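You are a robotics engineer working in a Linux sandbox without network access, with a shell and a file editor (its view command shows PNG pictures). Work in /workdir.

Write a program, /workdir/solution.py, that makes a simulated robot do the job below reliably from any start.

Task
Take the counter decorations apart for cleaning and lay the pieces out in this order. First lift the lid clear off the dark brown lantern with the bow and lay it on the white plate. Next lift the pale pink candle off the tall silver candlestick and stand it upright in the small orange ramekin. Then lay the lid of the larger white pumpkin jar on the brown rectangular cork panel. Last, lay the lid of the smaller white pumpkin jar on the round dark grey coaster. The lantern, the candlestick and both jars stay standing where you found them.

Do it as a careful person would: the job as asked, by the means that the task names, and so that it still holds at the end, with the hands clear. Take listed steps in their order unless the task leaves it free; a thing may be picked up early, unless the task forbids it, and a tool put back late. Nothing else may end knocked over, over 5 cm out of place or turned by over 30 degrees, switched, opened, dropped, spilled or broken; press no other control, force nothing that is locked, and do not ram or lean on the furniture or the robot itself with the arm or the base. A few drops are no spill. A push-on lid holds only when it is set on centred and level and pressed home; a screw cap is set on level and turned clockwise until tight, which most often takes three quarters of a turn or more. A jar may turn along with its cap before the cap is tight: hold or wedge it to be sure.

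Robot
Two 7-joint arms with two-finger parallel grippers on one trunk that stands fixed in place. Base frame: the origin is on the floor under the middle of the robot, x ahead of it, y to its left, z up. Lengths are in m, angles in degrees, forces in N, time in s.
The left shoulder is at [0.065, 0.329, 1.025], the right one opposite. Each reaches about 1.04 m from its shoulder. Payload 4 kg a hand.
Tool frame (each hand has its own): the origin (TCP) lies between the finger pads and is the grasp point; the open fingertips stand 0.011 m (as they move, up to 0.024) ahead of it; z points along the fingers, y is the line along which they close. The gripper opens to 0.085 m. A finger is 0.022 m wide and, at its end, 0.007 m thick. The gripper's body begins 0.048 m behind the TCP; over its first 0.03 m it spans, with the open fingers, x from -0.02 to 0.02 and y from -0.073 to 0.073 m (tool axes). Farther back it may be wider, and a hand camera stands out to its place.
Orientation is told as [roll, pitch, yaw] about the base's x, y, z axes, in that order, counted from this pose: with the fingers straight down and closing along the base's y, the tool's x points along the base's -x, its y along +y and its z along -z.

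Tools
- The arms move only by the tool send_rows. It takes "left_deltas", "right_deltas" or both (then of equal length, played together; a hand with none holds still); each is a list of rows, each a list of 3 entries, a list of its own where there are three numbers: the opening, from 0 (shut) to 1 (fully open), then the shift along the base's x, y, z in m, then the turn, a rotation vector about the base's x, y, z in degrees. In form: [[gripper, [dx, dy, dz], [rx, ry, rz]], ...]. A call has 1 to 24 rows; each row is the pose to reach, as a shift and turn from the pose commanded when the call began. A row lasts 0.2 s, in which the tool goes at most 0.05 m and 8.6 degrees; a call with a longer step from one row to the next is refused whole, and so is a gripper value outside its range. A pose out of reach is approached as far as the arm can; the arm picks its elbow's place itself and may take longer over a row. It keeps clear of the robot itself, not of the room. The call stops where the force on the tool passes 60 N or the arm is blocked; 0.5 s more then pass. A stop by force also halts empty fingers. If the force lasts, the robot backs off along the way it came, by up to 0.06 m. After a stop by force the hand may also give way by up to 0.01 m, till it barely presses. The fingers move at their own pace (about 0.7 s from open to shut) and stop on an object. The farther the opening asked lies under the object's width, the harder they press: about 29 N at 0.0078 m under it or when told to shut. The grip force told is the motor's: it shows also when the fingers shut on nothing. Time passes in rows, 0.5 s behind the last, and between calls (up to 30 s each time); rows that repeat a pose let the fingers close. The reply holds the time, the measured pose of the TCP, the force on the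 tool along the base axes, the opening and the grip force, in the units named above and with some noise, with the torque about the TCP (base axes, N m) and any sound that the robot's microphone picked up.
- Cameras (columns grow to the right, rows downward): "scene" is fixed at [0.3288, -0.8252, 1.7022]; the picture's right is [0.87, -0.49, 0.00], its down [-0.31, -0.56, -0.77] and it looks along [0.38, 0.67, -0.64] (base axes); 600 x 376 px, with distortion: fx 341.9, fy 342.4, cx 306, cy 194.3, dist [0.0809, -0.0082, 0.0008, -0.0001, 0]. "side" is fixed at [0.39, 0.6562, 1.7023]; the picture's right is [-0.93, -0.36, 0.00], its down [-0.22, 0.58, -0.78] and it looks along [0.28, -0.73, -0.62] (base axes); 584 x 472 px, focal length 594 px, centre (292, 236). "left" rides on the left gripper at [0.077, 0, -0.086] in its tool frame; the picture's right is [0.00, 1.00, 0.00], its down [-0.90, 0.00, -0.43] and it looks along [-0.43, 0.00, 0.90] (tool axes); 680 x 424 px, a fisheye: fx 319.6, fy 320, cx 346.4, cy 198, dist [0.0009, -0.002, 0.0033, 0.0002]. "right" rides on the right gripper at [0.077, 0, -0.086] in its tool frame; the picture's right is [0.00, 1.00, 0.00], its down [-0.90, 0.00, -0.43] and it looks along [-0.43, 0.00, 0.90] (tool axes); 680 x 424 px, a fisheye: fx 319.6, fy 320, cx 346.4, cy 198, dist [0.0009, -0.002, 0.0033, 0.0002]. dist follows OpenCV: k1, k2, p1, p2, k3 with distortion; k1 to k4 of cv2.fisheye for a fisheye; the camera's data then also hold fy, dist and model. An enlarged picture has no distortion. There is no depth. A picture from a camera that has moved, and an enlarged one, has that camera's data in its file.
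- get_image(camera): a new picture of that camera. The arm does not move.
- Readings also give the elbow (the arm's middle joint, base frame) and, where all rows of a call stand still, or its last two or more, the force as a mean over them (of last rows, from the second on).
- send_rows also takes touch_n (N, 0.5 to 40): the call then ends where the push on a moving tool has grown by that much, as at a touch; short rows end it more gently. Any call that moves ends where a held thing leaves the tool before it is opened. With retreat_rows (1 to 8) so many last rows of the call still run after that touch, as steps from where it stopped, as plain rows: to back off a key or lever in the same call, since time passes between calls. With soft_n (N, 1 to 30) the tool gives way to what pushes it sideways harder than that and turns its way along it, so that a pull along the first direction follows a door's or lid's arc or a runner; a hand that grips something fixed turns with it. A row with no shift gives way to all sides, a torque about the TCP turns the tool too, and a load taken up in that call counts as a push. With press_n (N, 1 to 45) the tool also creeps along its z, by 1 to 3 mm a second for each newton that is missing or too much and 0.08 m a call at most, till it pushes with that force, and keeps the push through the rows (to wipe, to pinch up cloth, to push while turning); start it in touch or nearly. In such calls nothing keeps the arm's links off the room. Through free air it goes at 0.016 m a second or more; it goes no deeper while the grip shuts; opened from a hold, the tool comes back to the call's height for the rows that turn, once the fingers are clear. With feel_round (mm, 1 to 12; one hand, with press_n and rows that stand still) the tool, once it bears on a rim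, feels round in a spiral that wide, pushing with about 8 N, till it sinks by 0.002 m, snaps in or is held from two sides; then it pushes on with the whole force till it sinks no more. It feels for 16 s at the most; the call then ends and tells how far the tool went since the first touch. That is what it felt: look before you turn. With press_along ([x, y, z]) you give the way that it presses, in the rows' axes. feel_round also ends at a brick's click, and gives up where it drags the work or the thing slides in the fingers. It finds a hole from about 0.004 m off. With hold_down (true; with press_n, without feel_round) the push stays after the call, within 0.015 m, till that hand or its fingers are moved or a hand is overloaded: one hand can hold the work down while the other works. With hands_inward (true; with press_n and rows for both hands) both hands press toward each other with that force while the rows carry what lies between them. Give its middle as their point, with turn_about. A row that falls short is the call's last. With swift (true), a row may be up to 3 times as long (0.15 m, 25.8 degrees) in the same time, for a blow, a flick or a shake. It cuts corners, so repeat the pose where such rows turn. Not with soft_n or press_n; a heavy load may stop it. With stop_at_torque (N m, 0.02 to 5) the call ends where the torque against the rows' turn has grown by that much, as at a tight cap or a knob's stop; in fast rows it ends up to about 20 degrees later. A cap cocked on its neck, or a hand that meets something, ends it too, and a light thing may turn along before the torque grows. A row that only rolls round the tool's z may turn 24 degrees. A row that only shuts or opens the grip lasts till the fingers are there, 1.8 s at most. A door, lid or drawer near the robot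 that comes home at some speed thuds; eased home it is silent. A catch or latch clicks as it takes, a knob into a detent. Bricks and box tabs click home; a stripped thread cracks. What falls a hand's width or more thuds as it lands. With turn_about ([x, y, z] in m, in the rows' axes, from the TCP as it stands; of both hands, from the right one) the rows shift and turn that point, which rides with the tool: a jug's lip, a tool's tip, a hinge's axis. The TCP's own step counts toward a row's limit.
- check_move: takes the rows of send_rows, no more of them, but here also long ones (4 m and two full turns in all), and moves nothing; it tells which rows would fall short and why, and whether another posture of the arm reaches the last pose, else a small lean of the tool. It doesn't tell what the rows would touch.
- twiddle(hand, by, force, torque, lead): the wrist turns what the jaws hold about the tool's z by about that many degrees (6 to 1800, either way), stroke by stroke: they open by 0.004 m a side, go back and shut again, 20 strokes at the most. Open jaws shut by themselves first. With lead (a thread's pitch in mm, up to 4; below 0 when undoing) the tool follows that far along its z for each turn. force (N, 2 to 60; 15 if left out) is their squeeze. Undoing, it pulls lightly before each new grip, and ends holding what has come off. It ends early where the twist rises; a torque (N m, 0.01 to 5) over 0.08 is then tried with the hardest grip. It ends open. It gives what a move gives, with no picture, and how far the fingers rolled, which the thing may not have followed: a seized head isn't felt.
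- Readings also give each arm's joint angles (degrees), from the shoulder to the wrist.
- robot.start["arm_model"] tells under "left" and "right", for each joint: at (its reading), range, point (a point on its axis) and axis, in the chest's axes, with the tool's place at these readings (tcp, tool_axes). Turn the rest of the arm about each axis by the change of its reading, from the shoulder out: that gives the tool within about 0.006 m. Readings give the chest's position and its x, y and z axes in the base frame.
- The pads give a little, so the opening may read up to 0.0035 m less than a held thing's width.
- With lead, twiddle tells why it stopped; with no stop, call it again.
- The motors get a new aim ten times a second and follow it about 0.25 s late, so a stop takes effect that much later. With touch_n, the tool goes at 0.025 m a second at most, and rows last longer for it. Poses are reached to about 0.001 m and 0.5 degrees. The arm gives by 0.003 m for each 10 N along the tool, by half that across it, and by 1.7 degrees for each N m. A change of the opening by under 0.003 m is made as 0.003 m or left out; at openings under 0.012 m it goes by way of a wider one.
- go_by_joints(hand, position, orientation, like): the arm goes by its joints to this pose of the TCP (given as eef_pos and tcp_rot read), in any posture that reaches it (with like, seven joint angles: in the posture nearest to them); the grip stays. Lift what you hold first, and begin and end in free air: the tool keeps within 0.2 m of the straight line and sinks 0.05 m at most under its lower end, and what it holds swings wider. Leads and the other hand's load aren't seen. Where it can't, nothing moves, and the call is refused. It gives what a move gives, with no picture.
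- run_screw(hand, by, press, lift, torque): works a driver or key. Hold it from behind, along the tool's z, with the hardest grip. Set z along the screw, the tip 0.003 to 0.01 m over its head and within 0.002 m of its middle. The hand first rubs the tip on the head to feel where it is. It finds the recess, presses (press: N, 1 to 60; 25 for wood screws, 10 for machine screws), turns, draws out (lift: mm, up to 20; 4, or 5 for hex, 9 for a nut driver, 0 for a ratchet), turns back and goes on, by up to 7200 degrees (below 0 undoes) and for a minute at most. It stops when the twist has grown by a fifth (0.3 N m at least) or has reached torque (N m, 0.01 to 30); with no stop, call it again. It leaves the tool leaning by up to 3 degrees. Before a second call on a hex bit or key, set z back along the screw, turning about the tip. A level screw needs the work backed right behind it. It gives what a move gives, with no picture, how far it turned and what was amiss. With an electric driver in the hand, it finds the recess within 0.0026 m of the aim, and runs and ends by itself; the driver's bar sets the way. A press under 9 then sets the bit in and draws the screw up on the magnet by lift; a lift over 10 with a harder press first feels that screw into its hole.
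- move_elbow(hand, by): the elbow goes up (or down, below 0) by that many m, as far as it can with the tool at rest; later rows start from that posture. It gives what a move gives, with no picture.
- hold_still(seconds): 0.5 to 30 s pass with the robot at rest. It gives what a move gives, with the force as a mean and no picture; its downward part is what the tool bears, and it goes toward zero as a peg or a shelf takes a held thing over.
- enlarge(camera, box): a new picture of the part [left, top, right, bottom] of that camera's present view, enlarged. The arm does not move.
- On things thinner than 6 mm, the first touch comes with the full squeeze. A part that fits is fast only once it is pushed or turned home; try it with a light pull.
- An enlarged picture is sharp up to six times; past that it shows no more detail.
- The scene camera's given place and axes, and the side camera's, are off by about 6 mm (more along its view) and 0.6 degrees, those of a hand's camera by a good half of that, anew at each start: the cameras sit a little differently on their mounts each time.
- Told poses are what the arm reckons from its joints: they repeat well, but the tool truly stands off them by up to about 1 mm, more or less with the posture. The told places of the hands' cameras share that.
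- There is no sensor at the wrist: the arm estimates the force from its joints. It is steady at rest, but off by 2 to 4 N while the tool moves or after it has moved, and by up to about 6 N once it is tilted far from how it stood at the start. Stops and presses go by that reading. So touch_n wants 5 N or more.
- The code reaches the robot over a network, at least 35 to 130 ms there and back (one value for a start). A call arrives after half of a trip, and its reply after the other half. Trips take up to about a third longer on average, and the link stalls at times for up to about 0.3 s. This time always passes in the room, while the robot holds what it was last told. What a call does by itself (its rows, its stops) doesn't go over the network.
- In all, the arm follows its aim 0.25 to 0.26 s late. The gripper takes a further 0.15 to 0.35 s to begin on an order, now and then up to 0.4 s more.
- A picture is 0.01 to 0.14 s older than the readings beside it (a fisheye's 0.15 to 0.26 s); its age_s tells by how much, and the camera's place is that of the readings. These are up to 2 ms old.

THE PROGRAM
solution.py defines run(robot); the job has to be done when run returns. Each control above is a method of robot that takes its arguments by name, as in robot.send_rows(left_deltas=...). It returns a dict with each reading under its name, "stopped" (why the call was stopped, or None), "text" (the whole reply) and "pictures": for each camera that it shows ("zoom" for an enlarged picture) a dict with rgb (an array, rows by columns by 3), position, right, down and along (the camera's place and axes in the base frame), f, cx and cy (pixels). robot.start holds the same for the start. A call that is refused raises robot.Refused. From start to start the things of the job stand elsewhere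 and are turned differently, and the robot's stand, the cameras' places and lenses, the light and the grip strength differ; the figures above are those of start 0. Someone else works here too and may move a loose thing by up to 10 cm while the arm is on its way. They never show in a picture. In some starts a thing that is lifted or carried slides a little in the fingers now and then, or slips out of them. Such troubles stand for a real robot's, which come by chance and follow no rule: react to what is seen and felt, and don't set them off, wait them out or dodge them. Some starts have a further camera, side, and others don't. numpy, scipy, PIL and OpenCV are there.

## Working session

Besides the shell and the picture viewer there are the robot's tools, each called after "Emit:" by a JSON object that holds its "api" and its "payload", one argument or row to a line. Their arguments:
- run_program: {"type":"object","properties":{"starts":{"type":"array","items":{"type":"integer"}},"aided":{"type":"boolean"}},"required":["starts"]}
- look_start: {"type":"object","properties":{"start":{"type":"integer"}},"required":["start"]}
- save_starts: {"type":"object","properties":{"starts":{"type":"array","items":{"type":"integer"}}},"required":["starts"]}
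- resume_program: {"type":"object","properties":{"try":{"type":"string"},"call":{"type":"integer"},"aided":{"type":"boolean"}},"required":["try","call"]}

Start 0 reads:
clock: 0.0
left_eef_pos: [0.3732, 0.3357, 1.1293]
left_tcp_rot: [0.0, 0.1, 0.1]
left_wrist_force: [0.0, 0.0, 0.0]
left_wrist_torque: [0.0, 0.0, 0.0]
left_width: 0.0852
left_finger_force: 0.0
left_joint angles: [101.0, -24.1, 72.1, 92.9, 22.9, 94.6, 151.4]
left_elbow: [0.1009, 0.4909, 1.4111]
right_eef_pos: [0.3735, -0.3352, 1.1294]
right_tcp_rot: [0.0, 0.0, 0.0]
right_wrist_force: [0.0, 0.0, 0.0]
right_wrist_torque: [0.0, 0.0, 0.0]
right_width: 0.0852
right_finger_force: 0.1
right_joint angles: [-70.3, 25.2, -101.7, 89.8, 24.7, 95.1, 149.9]
right_elbow: [0.106, -0.4981, 1.4078]
chest position: [-0.0001, -0.0002, 1.0247]
chest axes: [[1.0, 0.0, 0.0], [0.0, 1.0, 0.0], [0.0, 0.0, 1.0]]
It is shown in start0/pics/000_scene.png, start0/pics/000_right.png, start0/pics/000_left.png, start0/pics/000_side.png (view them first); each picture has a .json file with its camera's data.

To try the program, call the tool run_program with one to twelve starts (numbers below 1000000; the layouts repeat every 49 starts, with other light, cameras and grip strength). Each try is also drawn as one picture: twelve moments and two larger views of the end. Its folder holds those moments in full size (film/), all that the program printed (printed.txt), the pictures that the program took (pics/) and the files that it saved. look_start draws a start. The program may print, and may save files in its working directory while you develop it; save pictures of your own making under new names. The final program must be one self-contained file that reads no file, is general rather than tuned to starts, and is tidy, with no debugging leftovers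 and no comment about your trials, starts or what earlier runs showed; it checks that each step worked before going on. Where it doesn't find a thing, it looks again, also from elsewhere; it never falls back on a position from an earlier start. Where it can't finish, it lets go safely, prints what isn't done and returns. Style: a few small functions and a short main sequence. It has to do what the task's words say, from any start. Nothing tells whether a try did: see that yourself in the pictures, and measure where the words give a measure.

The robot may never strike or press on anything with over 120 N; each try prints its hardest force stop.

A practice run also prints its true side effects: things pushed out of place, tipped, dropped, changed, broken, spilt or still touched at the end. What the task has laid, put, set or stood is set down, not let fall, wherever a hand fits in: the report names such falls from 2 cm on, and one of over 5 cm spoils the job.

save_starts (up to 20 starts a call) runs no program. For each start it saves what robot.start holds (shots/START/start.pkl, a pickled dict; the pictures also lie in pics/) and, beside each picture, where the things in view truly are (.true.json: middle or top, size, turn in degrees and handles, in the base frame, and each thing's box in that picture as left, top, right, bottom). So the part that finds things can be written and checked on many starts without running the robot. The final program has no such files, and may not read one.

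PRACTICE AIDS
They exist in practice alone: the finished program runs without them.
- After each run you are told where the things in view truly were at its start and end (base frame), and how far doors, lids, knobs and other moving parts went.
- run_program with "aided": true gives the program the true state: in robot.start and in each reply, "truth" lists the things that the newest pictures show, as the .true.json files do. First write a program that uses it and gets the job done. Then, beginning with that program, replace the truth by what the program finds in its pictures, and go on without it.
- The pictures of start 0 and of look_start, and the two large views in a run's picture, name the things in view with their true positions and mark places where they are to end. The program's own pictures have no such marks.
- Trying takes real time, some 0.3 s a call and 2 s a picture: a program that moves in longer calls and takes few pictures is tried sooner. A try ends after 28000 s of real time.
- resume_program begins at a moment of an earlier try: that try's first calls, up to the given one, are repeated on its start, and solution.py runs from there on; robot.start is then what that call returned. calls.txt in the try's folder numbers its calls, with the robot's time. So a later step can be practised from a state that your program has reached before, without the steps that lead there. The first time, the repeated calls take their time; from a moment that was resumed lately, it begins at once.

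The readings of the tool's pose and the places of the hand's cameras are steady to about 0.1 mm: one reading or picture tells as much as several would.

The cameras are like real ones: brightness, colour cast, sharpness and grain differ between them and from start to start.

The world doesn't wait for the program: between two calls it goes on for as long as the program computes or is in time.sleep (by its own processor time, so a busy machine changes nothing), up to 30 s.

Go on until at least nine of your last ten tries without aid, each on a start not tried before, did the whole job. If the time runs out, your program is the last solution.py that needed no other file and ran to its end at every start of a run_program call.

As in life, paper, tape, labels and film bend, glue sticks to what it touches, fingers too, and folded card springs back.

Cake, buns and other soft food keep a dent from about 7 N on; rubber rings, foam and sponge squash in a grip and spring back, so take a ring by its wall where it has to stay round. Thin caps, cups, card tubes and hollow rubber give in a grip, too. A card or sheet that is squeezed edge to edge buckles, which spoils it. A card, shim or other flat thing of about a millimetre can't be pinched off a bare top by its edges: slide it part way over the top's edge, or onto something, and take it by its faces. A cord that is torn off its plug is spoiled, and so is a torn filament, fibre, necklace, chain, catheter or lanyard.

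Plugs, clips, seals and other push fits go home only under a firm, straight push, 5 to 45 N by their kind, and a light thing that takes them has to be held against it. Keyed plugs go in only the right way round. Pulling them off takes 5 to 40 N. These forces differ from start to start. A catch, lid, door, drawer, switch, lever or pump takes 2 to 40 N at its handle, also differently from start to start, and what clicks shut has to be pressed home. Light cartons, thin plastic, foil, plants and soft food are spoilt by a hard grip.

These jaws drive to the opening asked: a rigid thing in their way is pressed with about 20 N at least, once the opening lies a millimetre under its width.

```bash
cd /workdir; ls -laR . | head -60; cat start0/pics/*.json; nproc; free -g; python3 -V; pip list 2>/dev/null
```

```text
.:
total 16
drwxr-xr-x  4 agent agent 4096 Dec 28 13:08 .
drwxr-xr-x 22 root  root  4096 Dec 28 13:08 ..
drwxr-xr-x  2 agent agent 4096 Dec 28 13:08 pics
drwxr-xr-x  3 agent agent 4096 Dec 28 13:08 start0

./pics:
total 8
drwxr-xr-x 2 agent agent 4096 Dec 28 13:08 .
drwxr-xr-x 4 agent agent 4096 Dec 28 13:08 ..

./start0:
total 12
drwxr-xr-x 3 agent agent 4096 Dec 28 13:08 .
drwxr-xr-x 4 agent agent 4096 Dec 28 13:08 ..
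drwxr-xr-x 2 agent agent 4096 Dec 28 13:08 pics

./start0/pics:
total 1612
drwxr-xr-x 2 agent agent   4096 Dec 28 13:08 .
drwxr-xr-x 3 agent agent   4096 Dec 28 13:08 ..
-rw-r--r-- 1 agent agent    268 Jan  1  1970 000_left.json
-rw-r--r-- 1 agent agent 401174 Jan  1  1970 000_left.png
-rw-r--r-- 1 agent agent    273 Jan  1  1970 000_right.json
-rw-r--r-- 1 agent agent 368444 Jan  1  1970 000_right.png
-rw-r--r-- 1 agent agent    277 Jan  1  1970 000_scene.json
-rw-r--r-- 1 agent agent 380666 Jan  1  1970 000_scene.png
-rw-r--r-- 1 agent agent    197 Jan  1  1970 000_side.json
-rw-r--r-- 1 agent agent 472840 Jan  1  1970 000_side.png
{"position": [0.2974, 0.3357, 1.2149], "right": [-0.0012, 1.0, -0.002], "down": [0.903, 0.002, 0.4298], "along": [0.4298, -0.0012, -0.903], "f": 319.6, "cx": 346.4, "cy": 198.0, "fy": 320.0, "dist": [0.0009, -0.002, 0.0033, 0.0002], "model": "fisheye", "age_s": 0.206}{"position": [0.2964, -0.3351, 1.2161], "right": [-0.0007, 1.0, -0.0013], "down": [0.9026, 0.0012, 0.4305], "along": [0.4304, -0.0009, -0.9026], "f": 319.6, "cx": 346.4, "cy": 198.0, "fy": 320.0, "dist": [0.0009, -0.002, 0.0033, 0.0002], "model": "fisheye", "age_s": 0.233}{"position": [0.3288, -0.8252, 1.7022], "right": [0.8721, -0.4894, 0.0], "down": [-0.3117, -0.5555, -0.7708], "along": [0.3772, 0.6722, -0.637], "f": 341.9, "cx": 306.0, "cy": 194.3, "fy": 342.4, "dist": [0.0809, -0.0082, 0.0008, -0.0001, 0], "model": "radial", "age_s": 0.084}{"position": [0.39, 0.6562, 1.7023], "right": [-0.9343, -0.3565, 0.0], "down": [-0.2224, 0.5828, -0.7816], "along": [0.2786, -0.7302, -0.6238], "f": 593.9, "cx": 292.0, "cy": 236.0, "age_s": 0.053}2
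               total        used        free      shared  buff/cache   available
Mem:               3           0           3           0           0           3
Swap:              0           0           0
Python 3.13.15
```

View /workdir/start0/pics/000_scene.png

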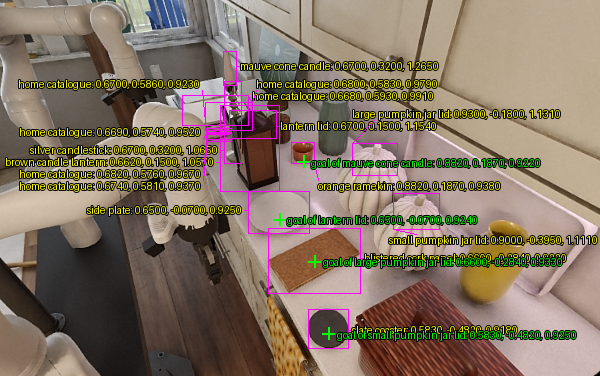

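View /workdir/start0/pics/000_right.png

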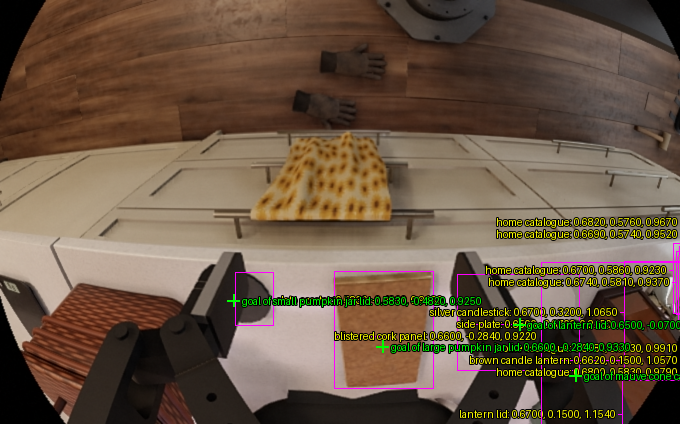

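View /workdir/start0/pics/000_left.png

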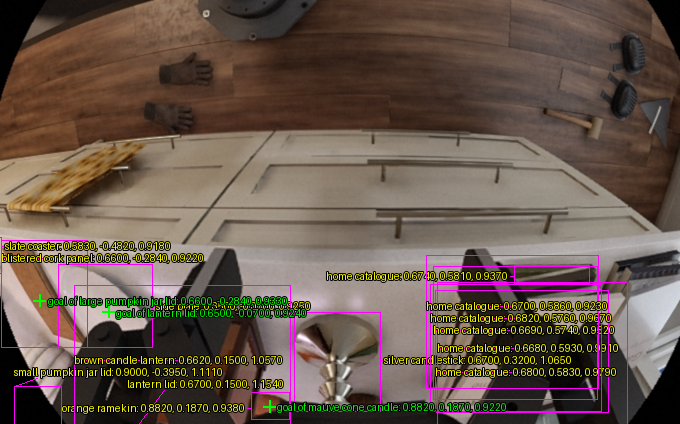

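View /workdir/start0/pics/000_side.png

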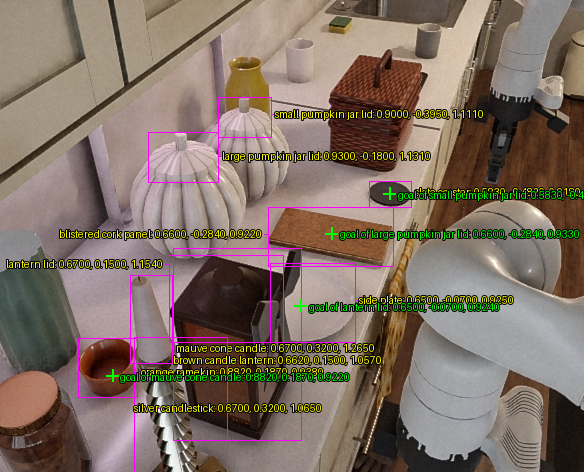

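Emit:
{"api": "save_starts", "payload": {
  "starts": [0,1,2,3,4,5,6,7,8,9,10,11,12,13,14,15,16,17,18,19]
}}

```text
shots/0: start.pkl, pics/000_scene.true.json, pics/000_right.true.json, pics/000_left.true.json, pics/000_side.true.json
shots/1: start.pkl, pics/000_scene.true.json, pics/000_right.true.json, pics/000_left.true.json, pics/000_side.true.json
shots/2: start.pkl, pics/000_scene.true.json, pics/000_right.true.json, pics/000_left.true.json, pics/000_side.true.json
shots/3: start.pkl, pics/000_scene.true.json, pics/000_right.true.json, pics/000_left.true.json, pics/000_side.true.json
shots/4: start.pkl, pics/000_scene.true.json, pics/000_right.true.json, pics/000_left.true.json, pics/000_side.true.json
shots/5: start.pkl, pics/000_scene.true.json, pics/000_right.true.json, pics/000_left.true.json, pics/000_side.true.json
shots/6: start.pkl, pics/000_scene.true.json, pics/000_right.true.json, pics/000_left.true.json, pics/000_side.true.json
shots/7: start.pkl, pics/000_scene.true.json, pics/000_right.true.json, pics/000_left.true.json, pics/000_side.true.json
shots/8: start.pkl, pics/000_scene.true.json, pics/000_right.true.json, pics/000_left.true.json, pics/000_side.true.json
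shots/9: start.pkl, pics/000_scene.true.json, pics/000_right.true.json, pics/000_left.true.json, pics/000_side.true.json
shots/10: start.pkl, pics/000_scene.true.json, pics/000_right.true.json, pics/000_left.true.json, pics/000_side.true.json
shots/11: start.pkl, pics/000_scene.true.json, pics/000_right.true.json, pics/000_left.true.json, pics/000_side.true.json
shots/12: start.pkl, pics/000_scene.true.json, pics/000_right.true.json, pics/000_left.true.json, pics/000_side.true.json
shots/13: start.pkl, pics/000_scene.true.json, pics/000_right.true.json, pics/000_left.true.json, pics/000_side.true.json
shots/14: start.pkl, pics/000_scene.true.json, pics/000_right.true.json, pics/000_left.true.json, pics/000_side.true.json
shots/15: start.pkl, pics/000_scene.true.json, pics/000_right.true.json, pics/000_left.true.json, pics/000_side.true.json
shots/16: start.pkl, pics/000_scene.true.json, pics/000_right.true.json, pics/000_left.true.json, pics/000_side.true.json
shots/17: start.pkl, pics/000_scene.true.json, pics/000_right.true.json, pics/000_left.true.json, pics/000_side.true.json
shots/18: start.pkl, pics/000_scene.true.json, pics/000_right.true.json, pics/000_left.true.json, pics/000_side.true.json
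shots/19: start.pkl, pics/000_scene.true.json, pics/000_right.true.json, pics/000_left.true.json, pics/000_side.true.json
```

```bash
cd /workdir; ls -R shots | head -40; python3 -c "
import numpy, scipy, cv2, PIL; print(numpy.__version__, scipy.__version__, cv2.__version__, PIL.__version__)"; python3 -c "import matplotlib" ; python3 -c "import sklearn"; python3 -c "import torch"; which gcc g++ cc; df -h .
```

```text
shots:
0
1
10
11
12
13
14
15
16
17
18
19
2
3
4
5
6
7
8
9

shots/0:
pics
start.pkl

shots/0/pics:
000_left.json
000_left.png
000_left.true.json
000_right.json
000_right.png
000_right.true.json
000_scene.json
000_scene.png
000_scene.true.json
000_side.json
000_side.png
000_side.true.json

2.3.5 1.16.1 4.12.0 12.3.0
Filesystem      Size  Used Avail Use% Mounted on
/dev/vda        252G  1.4G   80G   2% /Traceback (most recent call last):
  File "<string>", line 1, in <module>
    import matplotlib
ModuleNotFoundError: No module named 'matplotlib'
Traceback (most recent call last):
  File "<string>", line 1, in <module>
    import sklearn
ModuleNotFoundError: No module named 'sklearn'
Traceback (most recent call last):
  File "<string>", line 1, in <module>
    import torch
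ModuleNotFoundError: No module named 'torch'
which: no gcc in (/usr/local/sbin:/usr/local/bin:/usr/sbin:/usr/bin:/sbin:/bin)
which: no g++ in (/usr/local/sbin:/usr/local/bin:/usr/sbin:/usr/bin:/sbin:/bin)
which: no cc in (/usr/local/sbin:/usr/local/bin:/usr/sbin:/usr/bin:/sbin:/bin)
```

```bash
cd /workdir; cat shots/0/pics/000_scene.true.json; echo; python3 -c "
import pickle, numpy as np
s=pickle.load(open('shots/0/start.pkl','rb'))
for k,v in s.items():
    if k=='pictures':
        for c,p in v.items(): print(c,{a:(b.shape if a=='rgb' else b) for a,b in p.items()})
    else: print(k, v)
"
```

```text
{"time_s": 0.0, "things": [{"name": "lantern lid", "centre": [0.67, 0.15, 1.154], "size": [0.12, 0.12, 0.045], "yaw": -90.0, "tilt": 0, "foot_top_z": [1.132, 1.177], "box": [229, 110, 276, 138]}, {"name": "side plate", "centre": [0.65, -0.07, 0.925], "size": [0.2, 0.197, 0.02], "yaw": -90.0, "tilt": 0, "foot_top_z": [0.915, 0.935], "box": [248, 191, 309, 233]}, {"name": "mauve cone candle", "centre": [0.67, 0.32, 1.265], "size": [0.036, 0.036, 0.1], "yaw": -90.0, "tilt": 0, "foot_top_z": [1.215, 1.315], "box": [223, 51, 236, 85]}, {"name": "orange ramekin", "centre": [0.882, 0.187, 0.938], "size": [0.088, 0.088, 0.045], "yaw": 70.0, "tilt": 0, "foot_top_z": [0.915, 0.96], "box": [291, 142, 314, 163]}, {"name": "large pumpkin jar lid", "centre": [0.93, -0.18, 1.131], "size": [0.134, 0.134, 0.061], "yaw": -90.0, "tilt": 0, "foot_top_z": [1.1, 1.161], "box": [352, 143, 397, 175]}, {"name": "blistered cork panel", "centre": [0.66, -0.284, 0.922], "size": [0.24, 0.12, 0.015], "yaw": -176.0, "tilt": 0, "foot_top_z": [0.915, 0.93], "box": [268, 228, 360, 293]}, {"name": "small pumpkin jar lid", "centre": [0.9, -0.395, 1.111], "size": [0.115, 0.115, 0.061], "yaw": -90.0, "tilt":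 0, "foot_top_z": [1.08, 1.141], "box": [393, 193, 439, 229]}, {"name": "slate coaster", "centre": [0.583, -0.482, 0.918], "size": [0.096, 0.096, 0.007], "yaw": 87.0, "tilt": 0, "foot_top_z": [0.915, 0.922], "box": [308, 309, 348, 348]}, {"name": "silver candlestick", "centre": [0.67, 0.32, 1.065], "size": [0.124, 0.124, 0.3], "yaw": -90.0, "tilt": 0, "foot_top_z": [0.915, 1.215], "box": [224, 81, 241, 163]}, {"name": "brown candle lantern", "centre": [0.662, 0.15, 1.057], "size": [0.15, 0.136, 0.285], "yaw": -90.0, "tilt": 0, "foot_top_z": [0.915, 1.2], "box": [220, 105, 279, 191]}, {"name": "home catalogue", "centre": [0.668, 0.593, 0.991], "size": [0.205, 0.26, 0.012], "yaw": -96.0, "tilt": 0, "foot_top_z": [0.985, 0.997], "box": [182, 95, 248, 125]}, {"name": "home catalogue", "centre": [0.669, 0.574, 0.952], "size": [0.205, 0.26, 0.018], "yaw": -86.0, "tilt": 0, "foot_top_z": [0.943, 0.961], "box": [207, 128, 231, 139]}, {"name": "home catalogue", "centre": [0.68, 0.583, 0.979], "size": [0.205, 0.26, 0.012], "yaw": -90.0, "tilt": 0, "foot_top_z": [0.973, 0.985], "box": [205, 102, 252, 130]}, {"name": "home catalogue", "centre": [0.682, 0.576, 0.967], "size": [0.205, 0.26, 0.012], "yaw": -89.0, "tilt": 0, "foot_top_z": [0.961, 0.973], "box": [207, 125, 229, 134]}, {"name": "home catalogue", "centre": [0.674, 0.581, 0.937], "size": [0.205, 0.26, 0.012], "yaw": -86.0, "tilt": 0, "foot_top_z": [0.931, 0.943], "box": [207, 132, 231, 141]}, {"name": "home catalogue", "centre": [0.67, 0.586, 0.923], "size": [0.205, 0.26, 0.016], "yaw": -95.0, "tilt": 0, "foot_top_z": [0.915, 0.931], "box": [206, 133, 231, 141]}]}
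stopped None
text clock: 0.0
left_eef_pos: [0.3732, 0.3357, 1.1293]
left_tcp_rot: [0.0, 0.1, 0.1]
left_wrist_force: [0.0, 0.0, 0.0]
left_wrist_torque: [0.0, 0.0, 0.0]
left_width: 0.0852
left_finger_force: 0.0
left_joint angles: [101.0, -24.1, 72.1, 92.9, 22.9, 94.6, 151.4]
left_elbow: [0.1009, 0.4909, 1.4111]
right_eef_pos: [0.3735, -0.3352, 1.1294]
right_tcp_rot: [0.0, 0.0, 0.0]
right_wrist_force: [0.0, 0.0, 0.0]
right_wrist_torque: [0.0, 0.0, 0.0]
right_width: 0.0852
right_finger_force: 0.1
right_joint angles: [-70.3, 25.2, -101.7, 89.8, 24.7, 95.1, 149.9]
right_elbow: [0.106, -0.4981, 1.4078]
chest position: [-0.0001, -0.0002, 1.0247]
chest axes: [[1.0, 0.0, 0.0], [0.0, 1.0, 0.0], [0.0, 0.0, 1.0]]
clock 0.0
left_eef_pos [0.3732, 0.3357, 1.1293]
left_tcp_rot [0.0, 0.1, 0.1]
left_wrist_force [0.0, 0.0, 0.0]
left_wrist_torque [0.0, 0.0, 0.0]
left_width 0.0852
left_finger_force 0.0
left_joint angles [101.0, -24.1, 72.1, 92.9, 22.9, 94.6, 151.4]
left_elbow [0.1009, 0.4909, 1.4111]
right_eef_pos [0.3735, -0.3352, 1.1294]
right_tcp_rot [0.0, 0.0, 0.0]
right_wrist_force [0.0, 0.0, 0.0]
right_wrist_torque [0.0, 0.0, 0.0]
right_width 0.0852
right_finger_force 0.1
right_joint angles [-70.3, 25.2, -101.7, 89.8, 24.7, 95.1, 149.9]
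right_elbow [0.106, -0.4981, 1.4078]
chest position [-0.0001, -0.0002, 1.0247]
chest axes [[1.0, 0.0, 0.0], [0.0, 1.0, 0.0], [0.0, 0.0, 1.0]]
scene {'position': array([ 0.3288, -0.8252,  1.7022]), 'right': array([ 0.8721, -0.4894,  0.    ]), 'down': array([-0.3117, -0.5555, -0.7708]), 'along': array([ 0.3772,  0.6722, -0.637 ]), 'f': 341.9, 'cx': 306.0, 'cy': 194.3, 'fy': 342.4, 'dist': array([ 0.0809, -0.0082,  0.0008, -0.0001,  0.    ]), 'model': 'radial', 'age_s': 0.084, 'rgb': (376, 600, 3)}
right {'position': array([ 0.2964, -0.3351,  1.2161]), 'right': array([-7.0e-04,  1.0e+00, -1.3e-03]), 'down': array([0.9026, 0.0012, 0.4305]), 'along': array([ 4.304e-01, -9.000e-04, -9.026e-01]), 'f': 319.6, 'cx': 346.4, 'cy': 198.0, 'fy': 320.0, 'dist': array([ 0.0009, -0.002 ,  0.0033,  0.0002]), 'model': 'fisheye', 'age_s': 0.233, 'rgb': (424, 680, 3)}
left {'position': array([0.2974, 0.3357, 1.2149]), 'right': array([-0.0012,  1.    , -0.002 ]), 'down': array([0.903 , 0.002 , 0.4298]), 'along': array([ 0.4298, -0.0012, -0.903 ]), 'f': 319.6, 'cx': 346.4, 'cy': 198.0, 'fy': 320.0, 'dist': array([ 0.0009, -0.002 ,  0.0033,  0.0002]), 'model': 'fisheye', 'age_s': 0.206, 'rgb': (424, 680, 3)}
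side {'position': array([0.39  , 0.6562, 1.7023]), 'right': array([-0.9343, -0.3565,  0.    ]), 'down': array([-0.2224,  0.5828, -0.7816]), 'along': array([ 0.2786, -0.7302, -0.6238]), 'f': 593.9, 'cx': 292.0, 'cy': 236.0, 'age_s': 0.053, 'rgb': (472, 584, 3)}
arm_model {'left': {'at': [101.02, -24.07, 72.11, 92.89, 22.87, 94.57, 151.36], 'range': [[-175.0, 175.0], [-126.0, 126.0], [-175.0, 175.0], [2.0, 145.0], [-175.0, 175.0], [-117.0, 117.0], [-175.0, 175.0]], 'point': [[0.06, 0.33, -0.1284], [0.0653, 0.329, 0.0], [0.0879, 0.412, 0.1921], [0.1014, 0.4911, 0.3866], [0.2808, 0.3867, 0.4056], [0.3735, 0.336, 0.414], [0.3733, 0.3358, 0.2465]], 'axis': [[0.0, 0.0, -1.0], [0.9815, -0.1912, 0.0], [0.078, 0.4003, 0.913], [0.4677, 0.7941, -0.3881], [0.8754, -0.4769, 0.0791], [0.4785, 0.8781, -0.0007], [-0.0009, -0.0004, -1.0]], 'slides': [False, False, False, False, False, False, False], 'tcp': [0.3731, 0.3357, 0.1045], 'tool_axes': [[-1.0, -0.001, 0.0009], [-0.001, 1.0, -0.0004], [-0.0009, -0.0004, -1.0]]}, 'right': {'at': [-70.34, 25.24, -101.68, 89.81, 24.75, 95.11, 149.85], 'range': [[-175.0, 175.0], [-126.0, 126.0], [-175.0, 175.0], [2.0, 145.0], [-175.0, 175.0], [-117.0, 117.0], [-175.0, 175.0]], 'point': [[0.06, -0.33, -0.1284], [0.0549, -0.3318, 0.0], [0.0791, -0.4184, 0.1903], [0.1062, -0.498, 0.3833], [0.2825, -0.3888, 0.4046], [0.3736, -0.3356, 0.414], [0.3736, -0.3354, 0.2466]], 'axis': [[0.0, 0.0, 1.0], [0.9417, 0.3364, 0.0], [-0.1434, 0.4015, -0.9046], [-0.4887, 0.7661, 0.4175], [-0.8611, -0.5005, -0.0894], [-0.5026, 0.8645, 0.0007], [0.0001, -0.0007, 1.0]], 'slides': [False, False, False, False, False, False, False], 'tcp': [0.3735, -0.3352, 0.1045], 'tool_axes': [[-1.0, -0.0004, 0.0001], [-0.0004, 1.0, 0.0007], [-0.0001, 0.0007, -1.0]]}}
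```

```bash
cd /workdir; mkdir -p dev; cat > dev/mont.py <<'E'
import sys, cv2, numpy as np
def mont(files, cols, out, w=None, labels=None):
    ims=[cv2.imread(f) if isinstance(f,str) else f for f in files]
    if w: ims=[cv2.resize(i,(w,int(i.shape[0]*w/i.shape[1])),interpolation=cv2.INTER_AREA if i.shape[1]>w else cv2.INTER_CUBIC) for i in ims]
    H=max(i.shape[0] for i in ims); W=max(i.shape[1] for i in ims)
    rows=(len(ims)+cols-1)//cols
    M=np.zeros((rows*H,cols*W,3),np.uint8)
    for k,i in enumerate(ims):
        M[k//cols*H:k//cols*H+i.shape[0],k%cols*W:k%cols*W+i.shape[1]]=i
        if labels: cv2.putText(M,str(labels[k]),(k%cols*W+4,k//cols*H+16),0,0.55,(0,255,0),2)
    cv2.imwrite(out,M)
if __name__=='__main__':
    out=sys.argv[1]; cols=int(sys.argv[2]); w=int(sys.argv[3]); f=sys.argv[4:]
    mont(f,cols,out,w or None,labels=[x.split('/')[-1][:-4] if 'shots' not in x else x.split('/')[1] for x in f])
E
python3 dev/mont.py dev/m1.png 3 0 shots/{0,1,2,3,4,5,6,7,8}/pics/000_scene.png; python3 dev/mont.py dev/m2.png 3 0 shots/{9,10,11,12,13,14,15,16,17}/pics/000_scene.png;  python3 dev/mont.py dev/m3.png 3 0 shots/{0,1,2,3,4,5}/pics/000_side.png
```

```text
(no output)
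```

View /workdir/dev/m1.png

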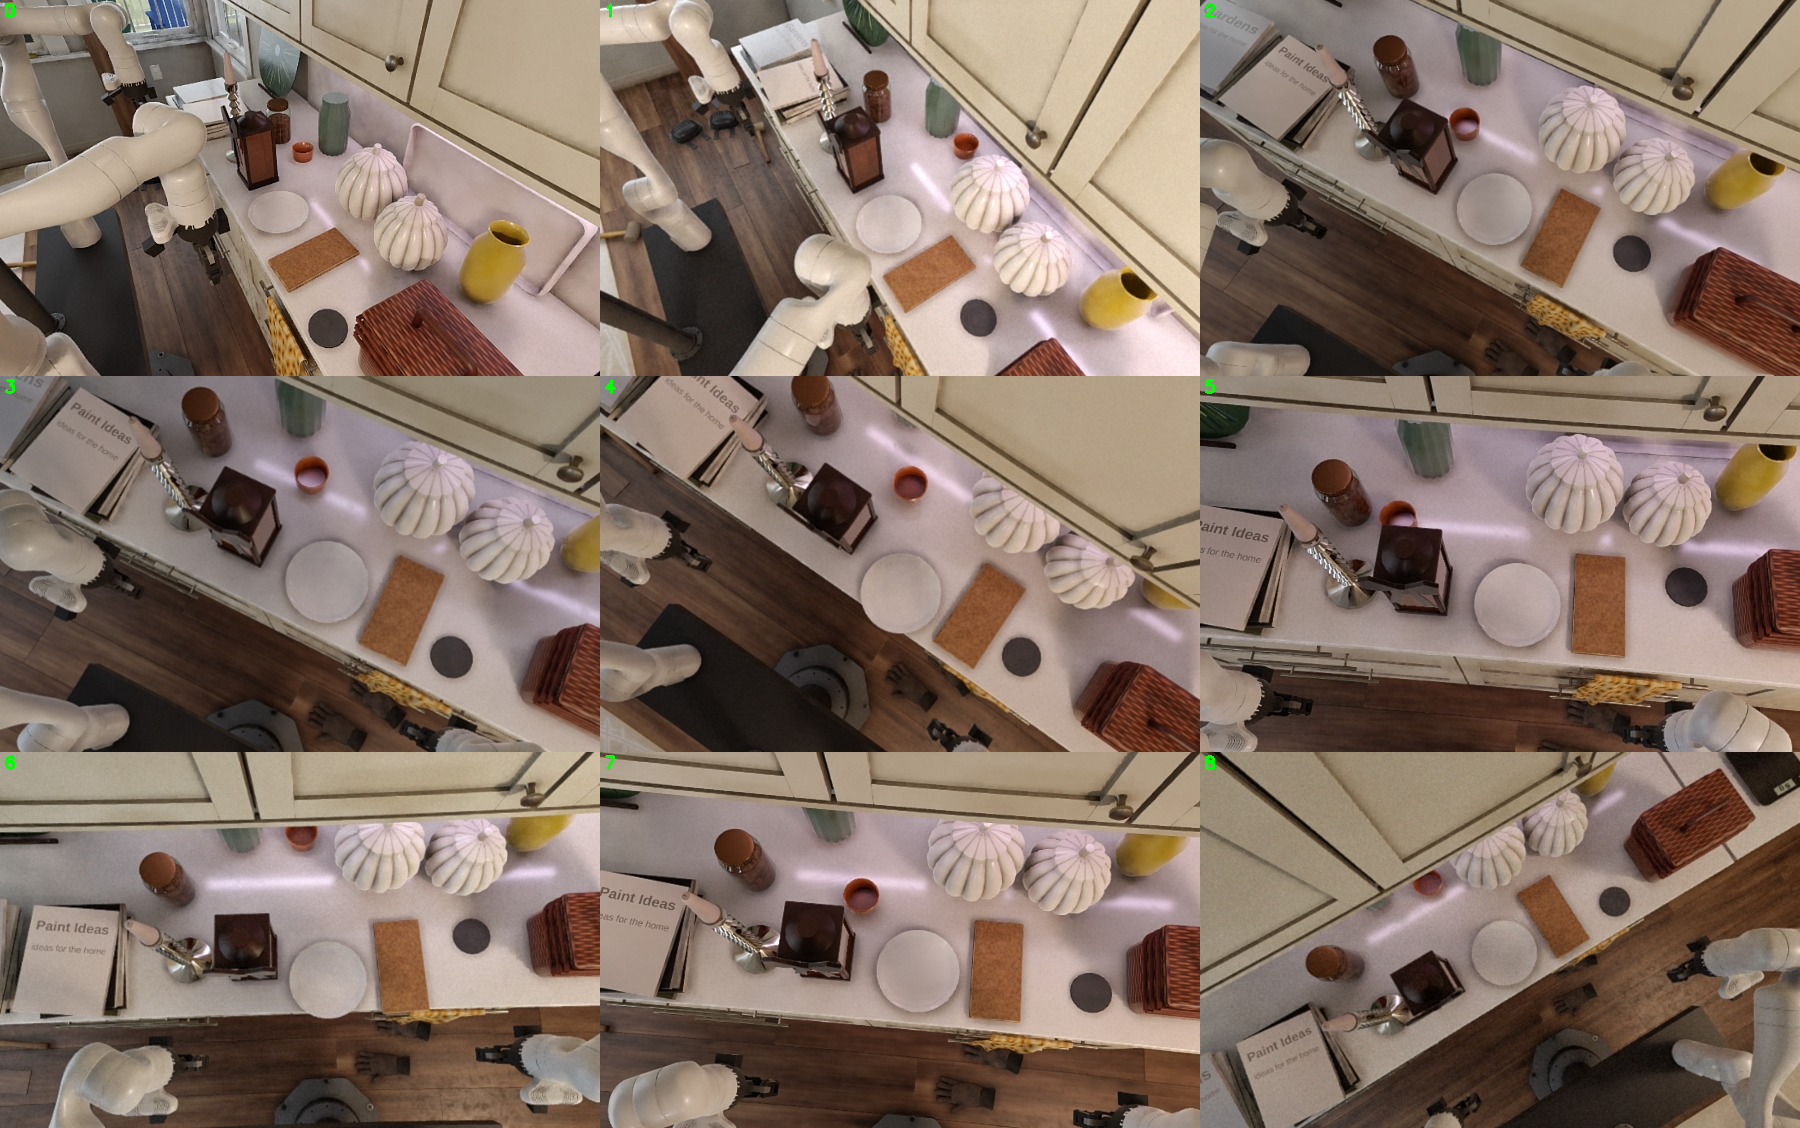

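View /workdir/dev/m3.png

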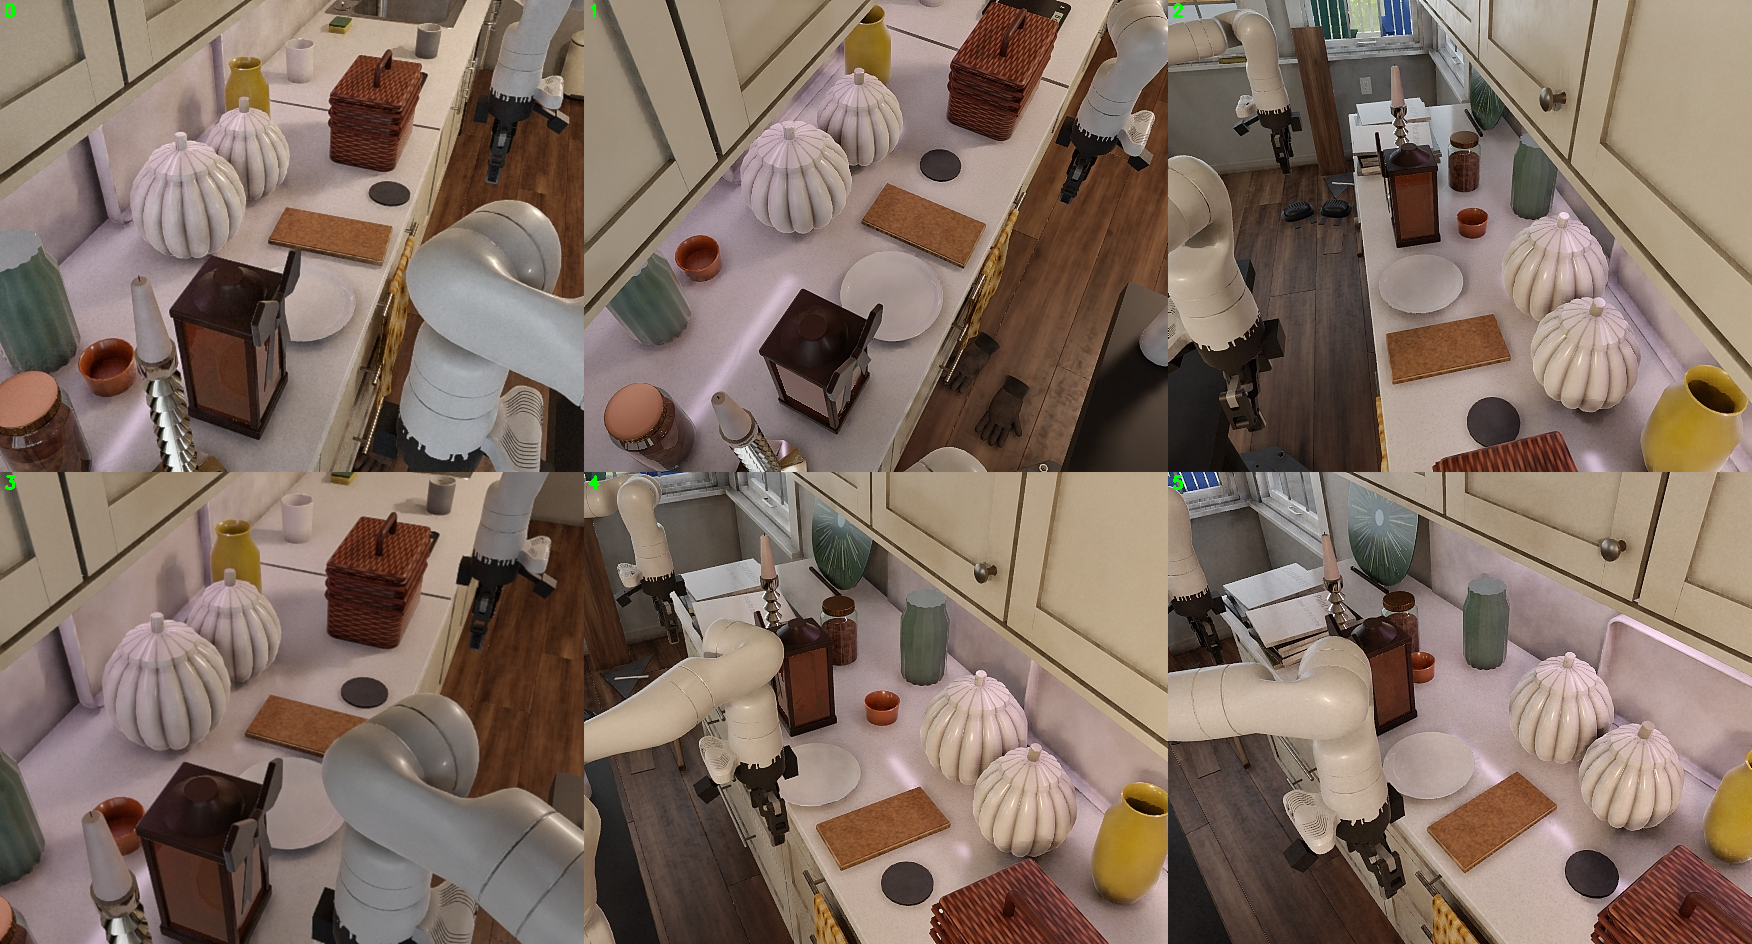

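Emit:
{"api": "save_starts", "payload": {
  "starts": [20,21,22,23,24,25,26,27,28,29,30,31,32,33,34,35]
}}

```text
shots/20: start.pkl, pics/000_scene.true.json, pics/000_right.true.json, pics/000_left.true.json, pics/000_side.true.json
shots/21: start.pkl, pics/000_scene.true.json, pics/000_right.true.json, pics/000_left.true.json, pics/000_side.true.json
shots/22: start.pkl, pics/000_scene.true.json, pics/000_right.true.json, pics/000_left.true.json, pics/000_side.true.json
shots/23: start.pkl, pics/000_scene.true.json, pics/000_right.true.json, pics/000_left.true.json, pics/000_side.true.json
shots/24: start.pkl, pics/000_scene.true.json, pics/000_right.true.json, pics/000_left.true.json, pics/000_side.true.json
shots/25: start.pkl, pics/000_scene.true.json, pics/000_right.true.json, pics/000_left.true.json, pics/000_side.true.json
shots/26: start.pkl, pics/000_scene.true.json, pics/000_right.true.json, pics/000_left.true.json, pics/000_side.true.json
shots/27: start.pkl, pics/000_scene.true.json, pics/000_right.true.json, pics/000_left.true.json, pics/000_side.true.json
shots/28: start.pkl, pics/000_scene.true.json, pics/000_right.true.json, pics/000_left.true.json, pics/000_side.true.json
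shots/29: start.pkl, pics/000_scene.true.json, pics/000_right.true.json, pics/000_left.true.json, pics/000_side.true.json
shots/30: start.pkl, pics/000_scene.true.json, pics/000_right.true.json, pics/000_left.true.json, pics/000_side.true.json
shots/31: start.pkl, pics/000_scene.true.json, pics/000_right.true.json, pics/000_left.true.json, pics/000_side.true.json
shots/32: start.pkl, pics/000_scene.true.json, pics/000_right.true.json, pics/000_left.true.json, pics/000_side.true.json
shots/33: start.pkl, pics/000_scene.true.json, pics/000_right.true.json, pics/000_left.true.json, pics/000_side.true.json
shots/34: start.pkl, pics/000_scene.true.json, pics/000_right.true.json, pics/000_left.true.json, pics/000_side.true.json
shots/35: start.pkl, pics/000_scene.true.json, pics/000_right.true.json, pics/000_left.true.json, pics/000_side.true.json
```

```bash
cd /workdir; cat > dev/tab.py <<'E'
import json,glob,pickle,os,numpy as np
def truth(s):
    T={}
    for f in glob.glob(f'/workdir/shots/{s}/pics/*.true.json'):
        for t in json.load(open(f))['things']:
            T[t['name']]=t
    return T
if __name__=='__main__':
    S=sorted(int(x) for x in os.listdir('shots'))
    names=set()
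    for s in S: names|=set(truth(s))
    for n in sorted(names):
        if 'catalogue' in n: continue
        print(n)
        for s in S:
            t=truth(s).get(n)
            if t: print('  ',s,t['centre'],t['size'],t['yaw'],t['foot_top_z'],{k:v for k,v in t.items() if k not in('name','centre','size','yaw','tilt','foot_top_z','box')} or '')
E
python3 dev/tab.py | cut -c1-110 > dev/tab.txt; grep -v '^ ' dev/tab.txt; awk '/^[a-z]/{c=0} {if(c++<13)print}' dev/tab.txt
```

```text
blistered cork panel
brown candle lantern
lantern lid
large pumpkin jar lid
mauve cone candle
orange ramekin
sewing basket lid
blistered cork panel
   0 [0.66, -0.284, 0.922] [0.24, 0.12, 0.015] -176.0 [0.915, 0.93] 
   1 [0.62, -0.26, 0.922] [0.24, 0.12, 0.015] 0.0 [0.915, 0.93] 
   2 [0.67, -0.16, 0.922] [0.24, 0.12, 0.015] 0.0 [0.915, 0.93] 
   3 [0.62, -0.21, 0.922] [0.24, 0.12, 0.015] 0.0 [0.915, 0.93] 
   4 [0.62, -0.26, 0.922] [0.24, 0.12, 0.015] 0.0 [0.915, 0.93] 
   5 [0.67, -0.26, 0.922] [0.24, 0.12, 0.015] 0.0 [0.915, 0.93] 
   6 [0.587, -0.182, 0.922] [0.24, 0.12, 0.015] 2.0 [0.915, 0.93] 
   7 [0.67, -0.16, 0.922] [0.24, 0.12, 0.015] 0.0 [0.915, 0.93] 
   8 [0.67, -0.16, 0.922] [0.24, 0.12, 0.015] 0.0 [0.915, 0.93] 
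   9 [0.67, -0.16, 0.922] [0.24, 0.12, 0.015] 0.0 [0.915, 0.93] 
   10 [0.579, -0.24, 0.922] [0.24, 0.12, 0.015] 178.0 [0.915, 0.93] 
   11 [0.62, -0.21, 0.922] [0.24, 0.12, 0.015] 0.0 [0.915, 0.93] 
brown candle lantern
   0 [0.662, 0.15, 1.057] [0.15, 0.136, 0.285] -90.0 [0.915, 1.2] 
   1 [0.612, 0.15, 1.057] [0.15, 0.136, 0.285] -90.0 [0.915, 1.2] 
   2 [0.662, 0.25, 1.057] [0.15, 0.136, 0.285] -90.0 [0.915, 1.2] 
   3 [0.612, 0.2, 1.057] [0.15, 0.136, 0.285] -90.0 [0.915, 1.2] 
   4 [0.612, 0.15, 1.057] [0.15, 0.136, 0.285] -90.0 [0.915, 1.2] 
   5 [0.662, 0.15, 1.057] [0.15, 0.136, 0.285] -90.0 [0.915, 1.2] 
   6 [0.612, 0.2, 1.057] [0.15, 0.136, 0.285] -90.0 [0.915, 1.2] 
   7 [0.662, 0.25, 1.057] [0.15, 0.136, 0.285] -90.0 [0.915, 1.2] 
   8 [0.662, 0.25, 1.057] [0.15, 0.136, 0.285] -90.0 [0.915, 1.2] 
   9 [0.662, 0.25, 1.057] [0.15, 0.136, 0.285] -90.0 [0.915, 1.2] 
   10 [0.612, 0.2, 1.057] [0.15, 0.136, 0.285] -90.0 [0.915, 1.2] 
   11 [0.612, 0.2, 1.057] [0.15, 0.136, 0.285] -90.0 [0.915, 1.2] 
lantern lid
   0 [0.67, 0.15, 1.154] [0.12, 0.12, 0.045] -90.0 [1.132, 1.177] 
   1 [0.62, 0.15, 1.154] [0.12, 0.12, 0.045] -90.0 [1.132, 1.177] 
   2 [0.67, 0.25, 1.154] [0.12, 0.12, 0.045] -90.0 [1.132, 1.177] 
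   3 [0.62, 0.2, 1.154] [0.12, 0.12, 0.045] -90.0 [1.132, 1.177] 
   4 [0.62, 0.15, 1.154] [0.12, 0.12, 0.045] -90.0 [1.132, 1.177] 
   5 [0.67, 0.15, 1.154] [0.12, 0.12, 0.045] -90.0 [1.132, 1.177] 
   6 [0.62, 0.2, 1.154] [0.12, 0.12, 0.045] -90.0 [1.132, 1.177] 
   7 [0.67, 0.25, 1.154] [0.12, 0.12, 0.045] -90.0 [1.132, 1.177] 
   8 [0.67, 0.25, 1.154] [0.12, 0.12, 0.045] -90.0 [1.132, 1.177] 
   9 [0.67, 0.25, 1.154] [0.12, 0.12, 0.045] -90.0 [1.132, 1.177] 
   10 [0.62, 0.2, 1.154] [0.12, 0.12, 0.045] -90.0 [1.132, 1.177] 
   11 [0.62, 0.2, 1.154] [0.12, 0.12, 0.045] -90.0 [1.132, 1.177] 
large pumpkin jar lid
   0 [0.93, -0.18, 1.131] [0.134, 0.134, 0.061] -90.0 [1.1, 1.161] 
   1 [0.88, -0.18, 1.131] [0.134, 0.134, 0.061] -90.0 [1.1, 1.161] 
   2 [0.93, -0.08, 1.131] [0.134, 0.134, 0.061] -90.0 [1.1, 1.161] 
   3 [0.88, -0.13, 1.131] [0.134, 0.134, 0.061] -90.0 [1.1, 1.161] 
   4 [0.88, -0.18, 1.131] [0.134, 0.134, 0.061] -90.0 [1.1, 1.161] 
   5 [0.93, -0.18, 1.131] [0.134, 0.134, 0.061] -90.0 [1.1, 1.161] 
   6 [0.88, -0.13, 1.131] [0.134, 0.134, 0.061] -90.0 [1.1, 1.161] 
   7 [0.93, -0.08, 1.131] [0.134, 0.134, 0.061] -90.0 [1.1, 1.161] 
   8 [0.93, -0.08, 1.131] [0.134, 0.134, 0.061] -90.0 [1.1, 1.161] 
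   9 [0.93, -0.08, 1.131] [0.134, 0.134, 0.061] -90.0 [1.1, 1.161] 
   10 [0.88, -0.13, 1.131] [0.134, 0.134, 0.061] -90.0 [1.1, 1.161] 
   11 [0.88, -0.13, 1.131] [0.134, 0.134, 0.061] -90.0 [1.1, 1.161] 
mauve cone candle
   0 [0.67, 0.32, 1.265] [0.036, 0.036, 0.1] -90.0 [1.215, 1.315] 
   1 [0.62, 0.32, 1.265] [0.036, 0.036, 0.1] -90.0 [1.215, 1.315] 
   2 [0.67, 0.42, 1.265] [0.036, 0.036, 0.1] -90.0 [1.215, 1.315] 
   3 [0.62, 0.37, 1.265] [0.036, 0.036, 0.1] -90.0 [1.215, 1.315] 
   4 [0.62, 0.32, 1.265] [0.036, 0.036, 0.1] -90.0 [1.215, 1.315] 
   5 [0.67, 0.32, 1.265] [0.036, 0.036, 0.1] -90.0 [1.215, 1.315] 
   6 [0.62, 0.37, 1.265] [0.036, 0.036, 0.1] -90.0 [1.215, 1.315] 
   7 [0.67, 0.42, 1.265] [0.036, 0.036, 0.1] -90.0 [1.215, 1.315] 
   8 [0.67, 0.42, 1.265] [0.036, 0.036, 0.1] -90.0 [1.215, 1.315] 
   9 [0.67, 0.42, 1.265] [0.036, 0.036, 0.1] -90.0 [1.215, 1.315] 
   10 [0.62, 0.37, 1.265] [0.036, 0.036, 0.1] -90.0 [1.215, 1.315] 
   11 [0.62, 0.37, 1.265] [0.036, 0.036, 0.1] -90.0 [1.215, 1.315] 
orange ramekin
   0 [0.882, 0.187, 0.938] [0.088, 0.088, 0.045] 70.0 [0.915, 0.96] 
   1 [0.976, 0.044, 0.938] [0.088, 0.088, 0.045] -114.0 [0.915, 0.96] 
   2 [0.826, 0.223, 0.938] [0.088, 0.088, 0.045] 163.0 [0.915, 0.96] 
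   3 [0.826, 0.132, 0.938] [0.088, 0.088, 0.045] 0.0 [0.915, 0.96] 
   4 [0.789, 0.068, 0.938] [0.088, 0.088, 0.045] -156.0 [0.915, 0.96] 
   5 [0.833, 0.232, 0.938] [0.088, 0.088, 0.045] 0.0 [0.915, 0.96] 
   6 [0.954, 0.066, 0.938] [0.088, 0.088, 0.045] 34.0 [0.915, 0.96] 
   7 [0.817, 0.183, 0.938] [0.088, 0.088, 0.045] 2.0 [0.915, 0.96] 
   8 [0.955, 0.12, 0.938] [0.088, 0.088, 0.045] -48.0 [0.915, 0.96] 
   9 [0.958, 0.117, 0.938] [0.088, 0.088, 0.045] -71.0 [0.915, 0.96] 
   10 [0.836, 0.167, 0.938] [0.088, 0.088, 0.045] -97.0 [0.915, 0.96] 
   11 [0.772, 0.221, 0.938] [0.088, 0.088, 0.045] 104.0 [0.915, 0.96] 
sewing basket lidTraceback (most recent call last):
  File "/workdir/dev/tab.py", line 17, in <module>
    if t: print('  ',s,t['centre'],t['size'],t['yaw'],t['foot_top_z'],{k:v for k,v in t.items() if k not in('name','centre','size','yaw','tilt','foot_top_z','box')} or '')
                                   ~^^^^^^^^
KeyError: 'size'
```

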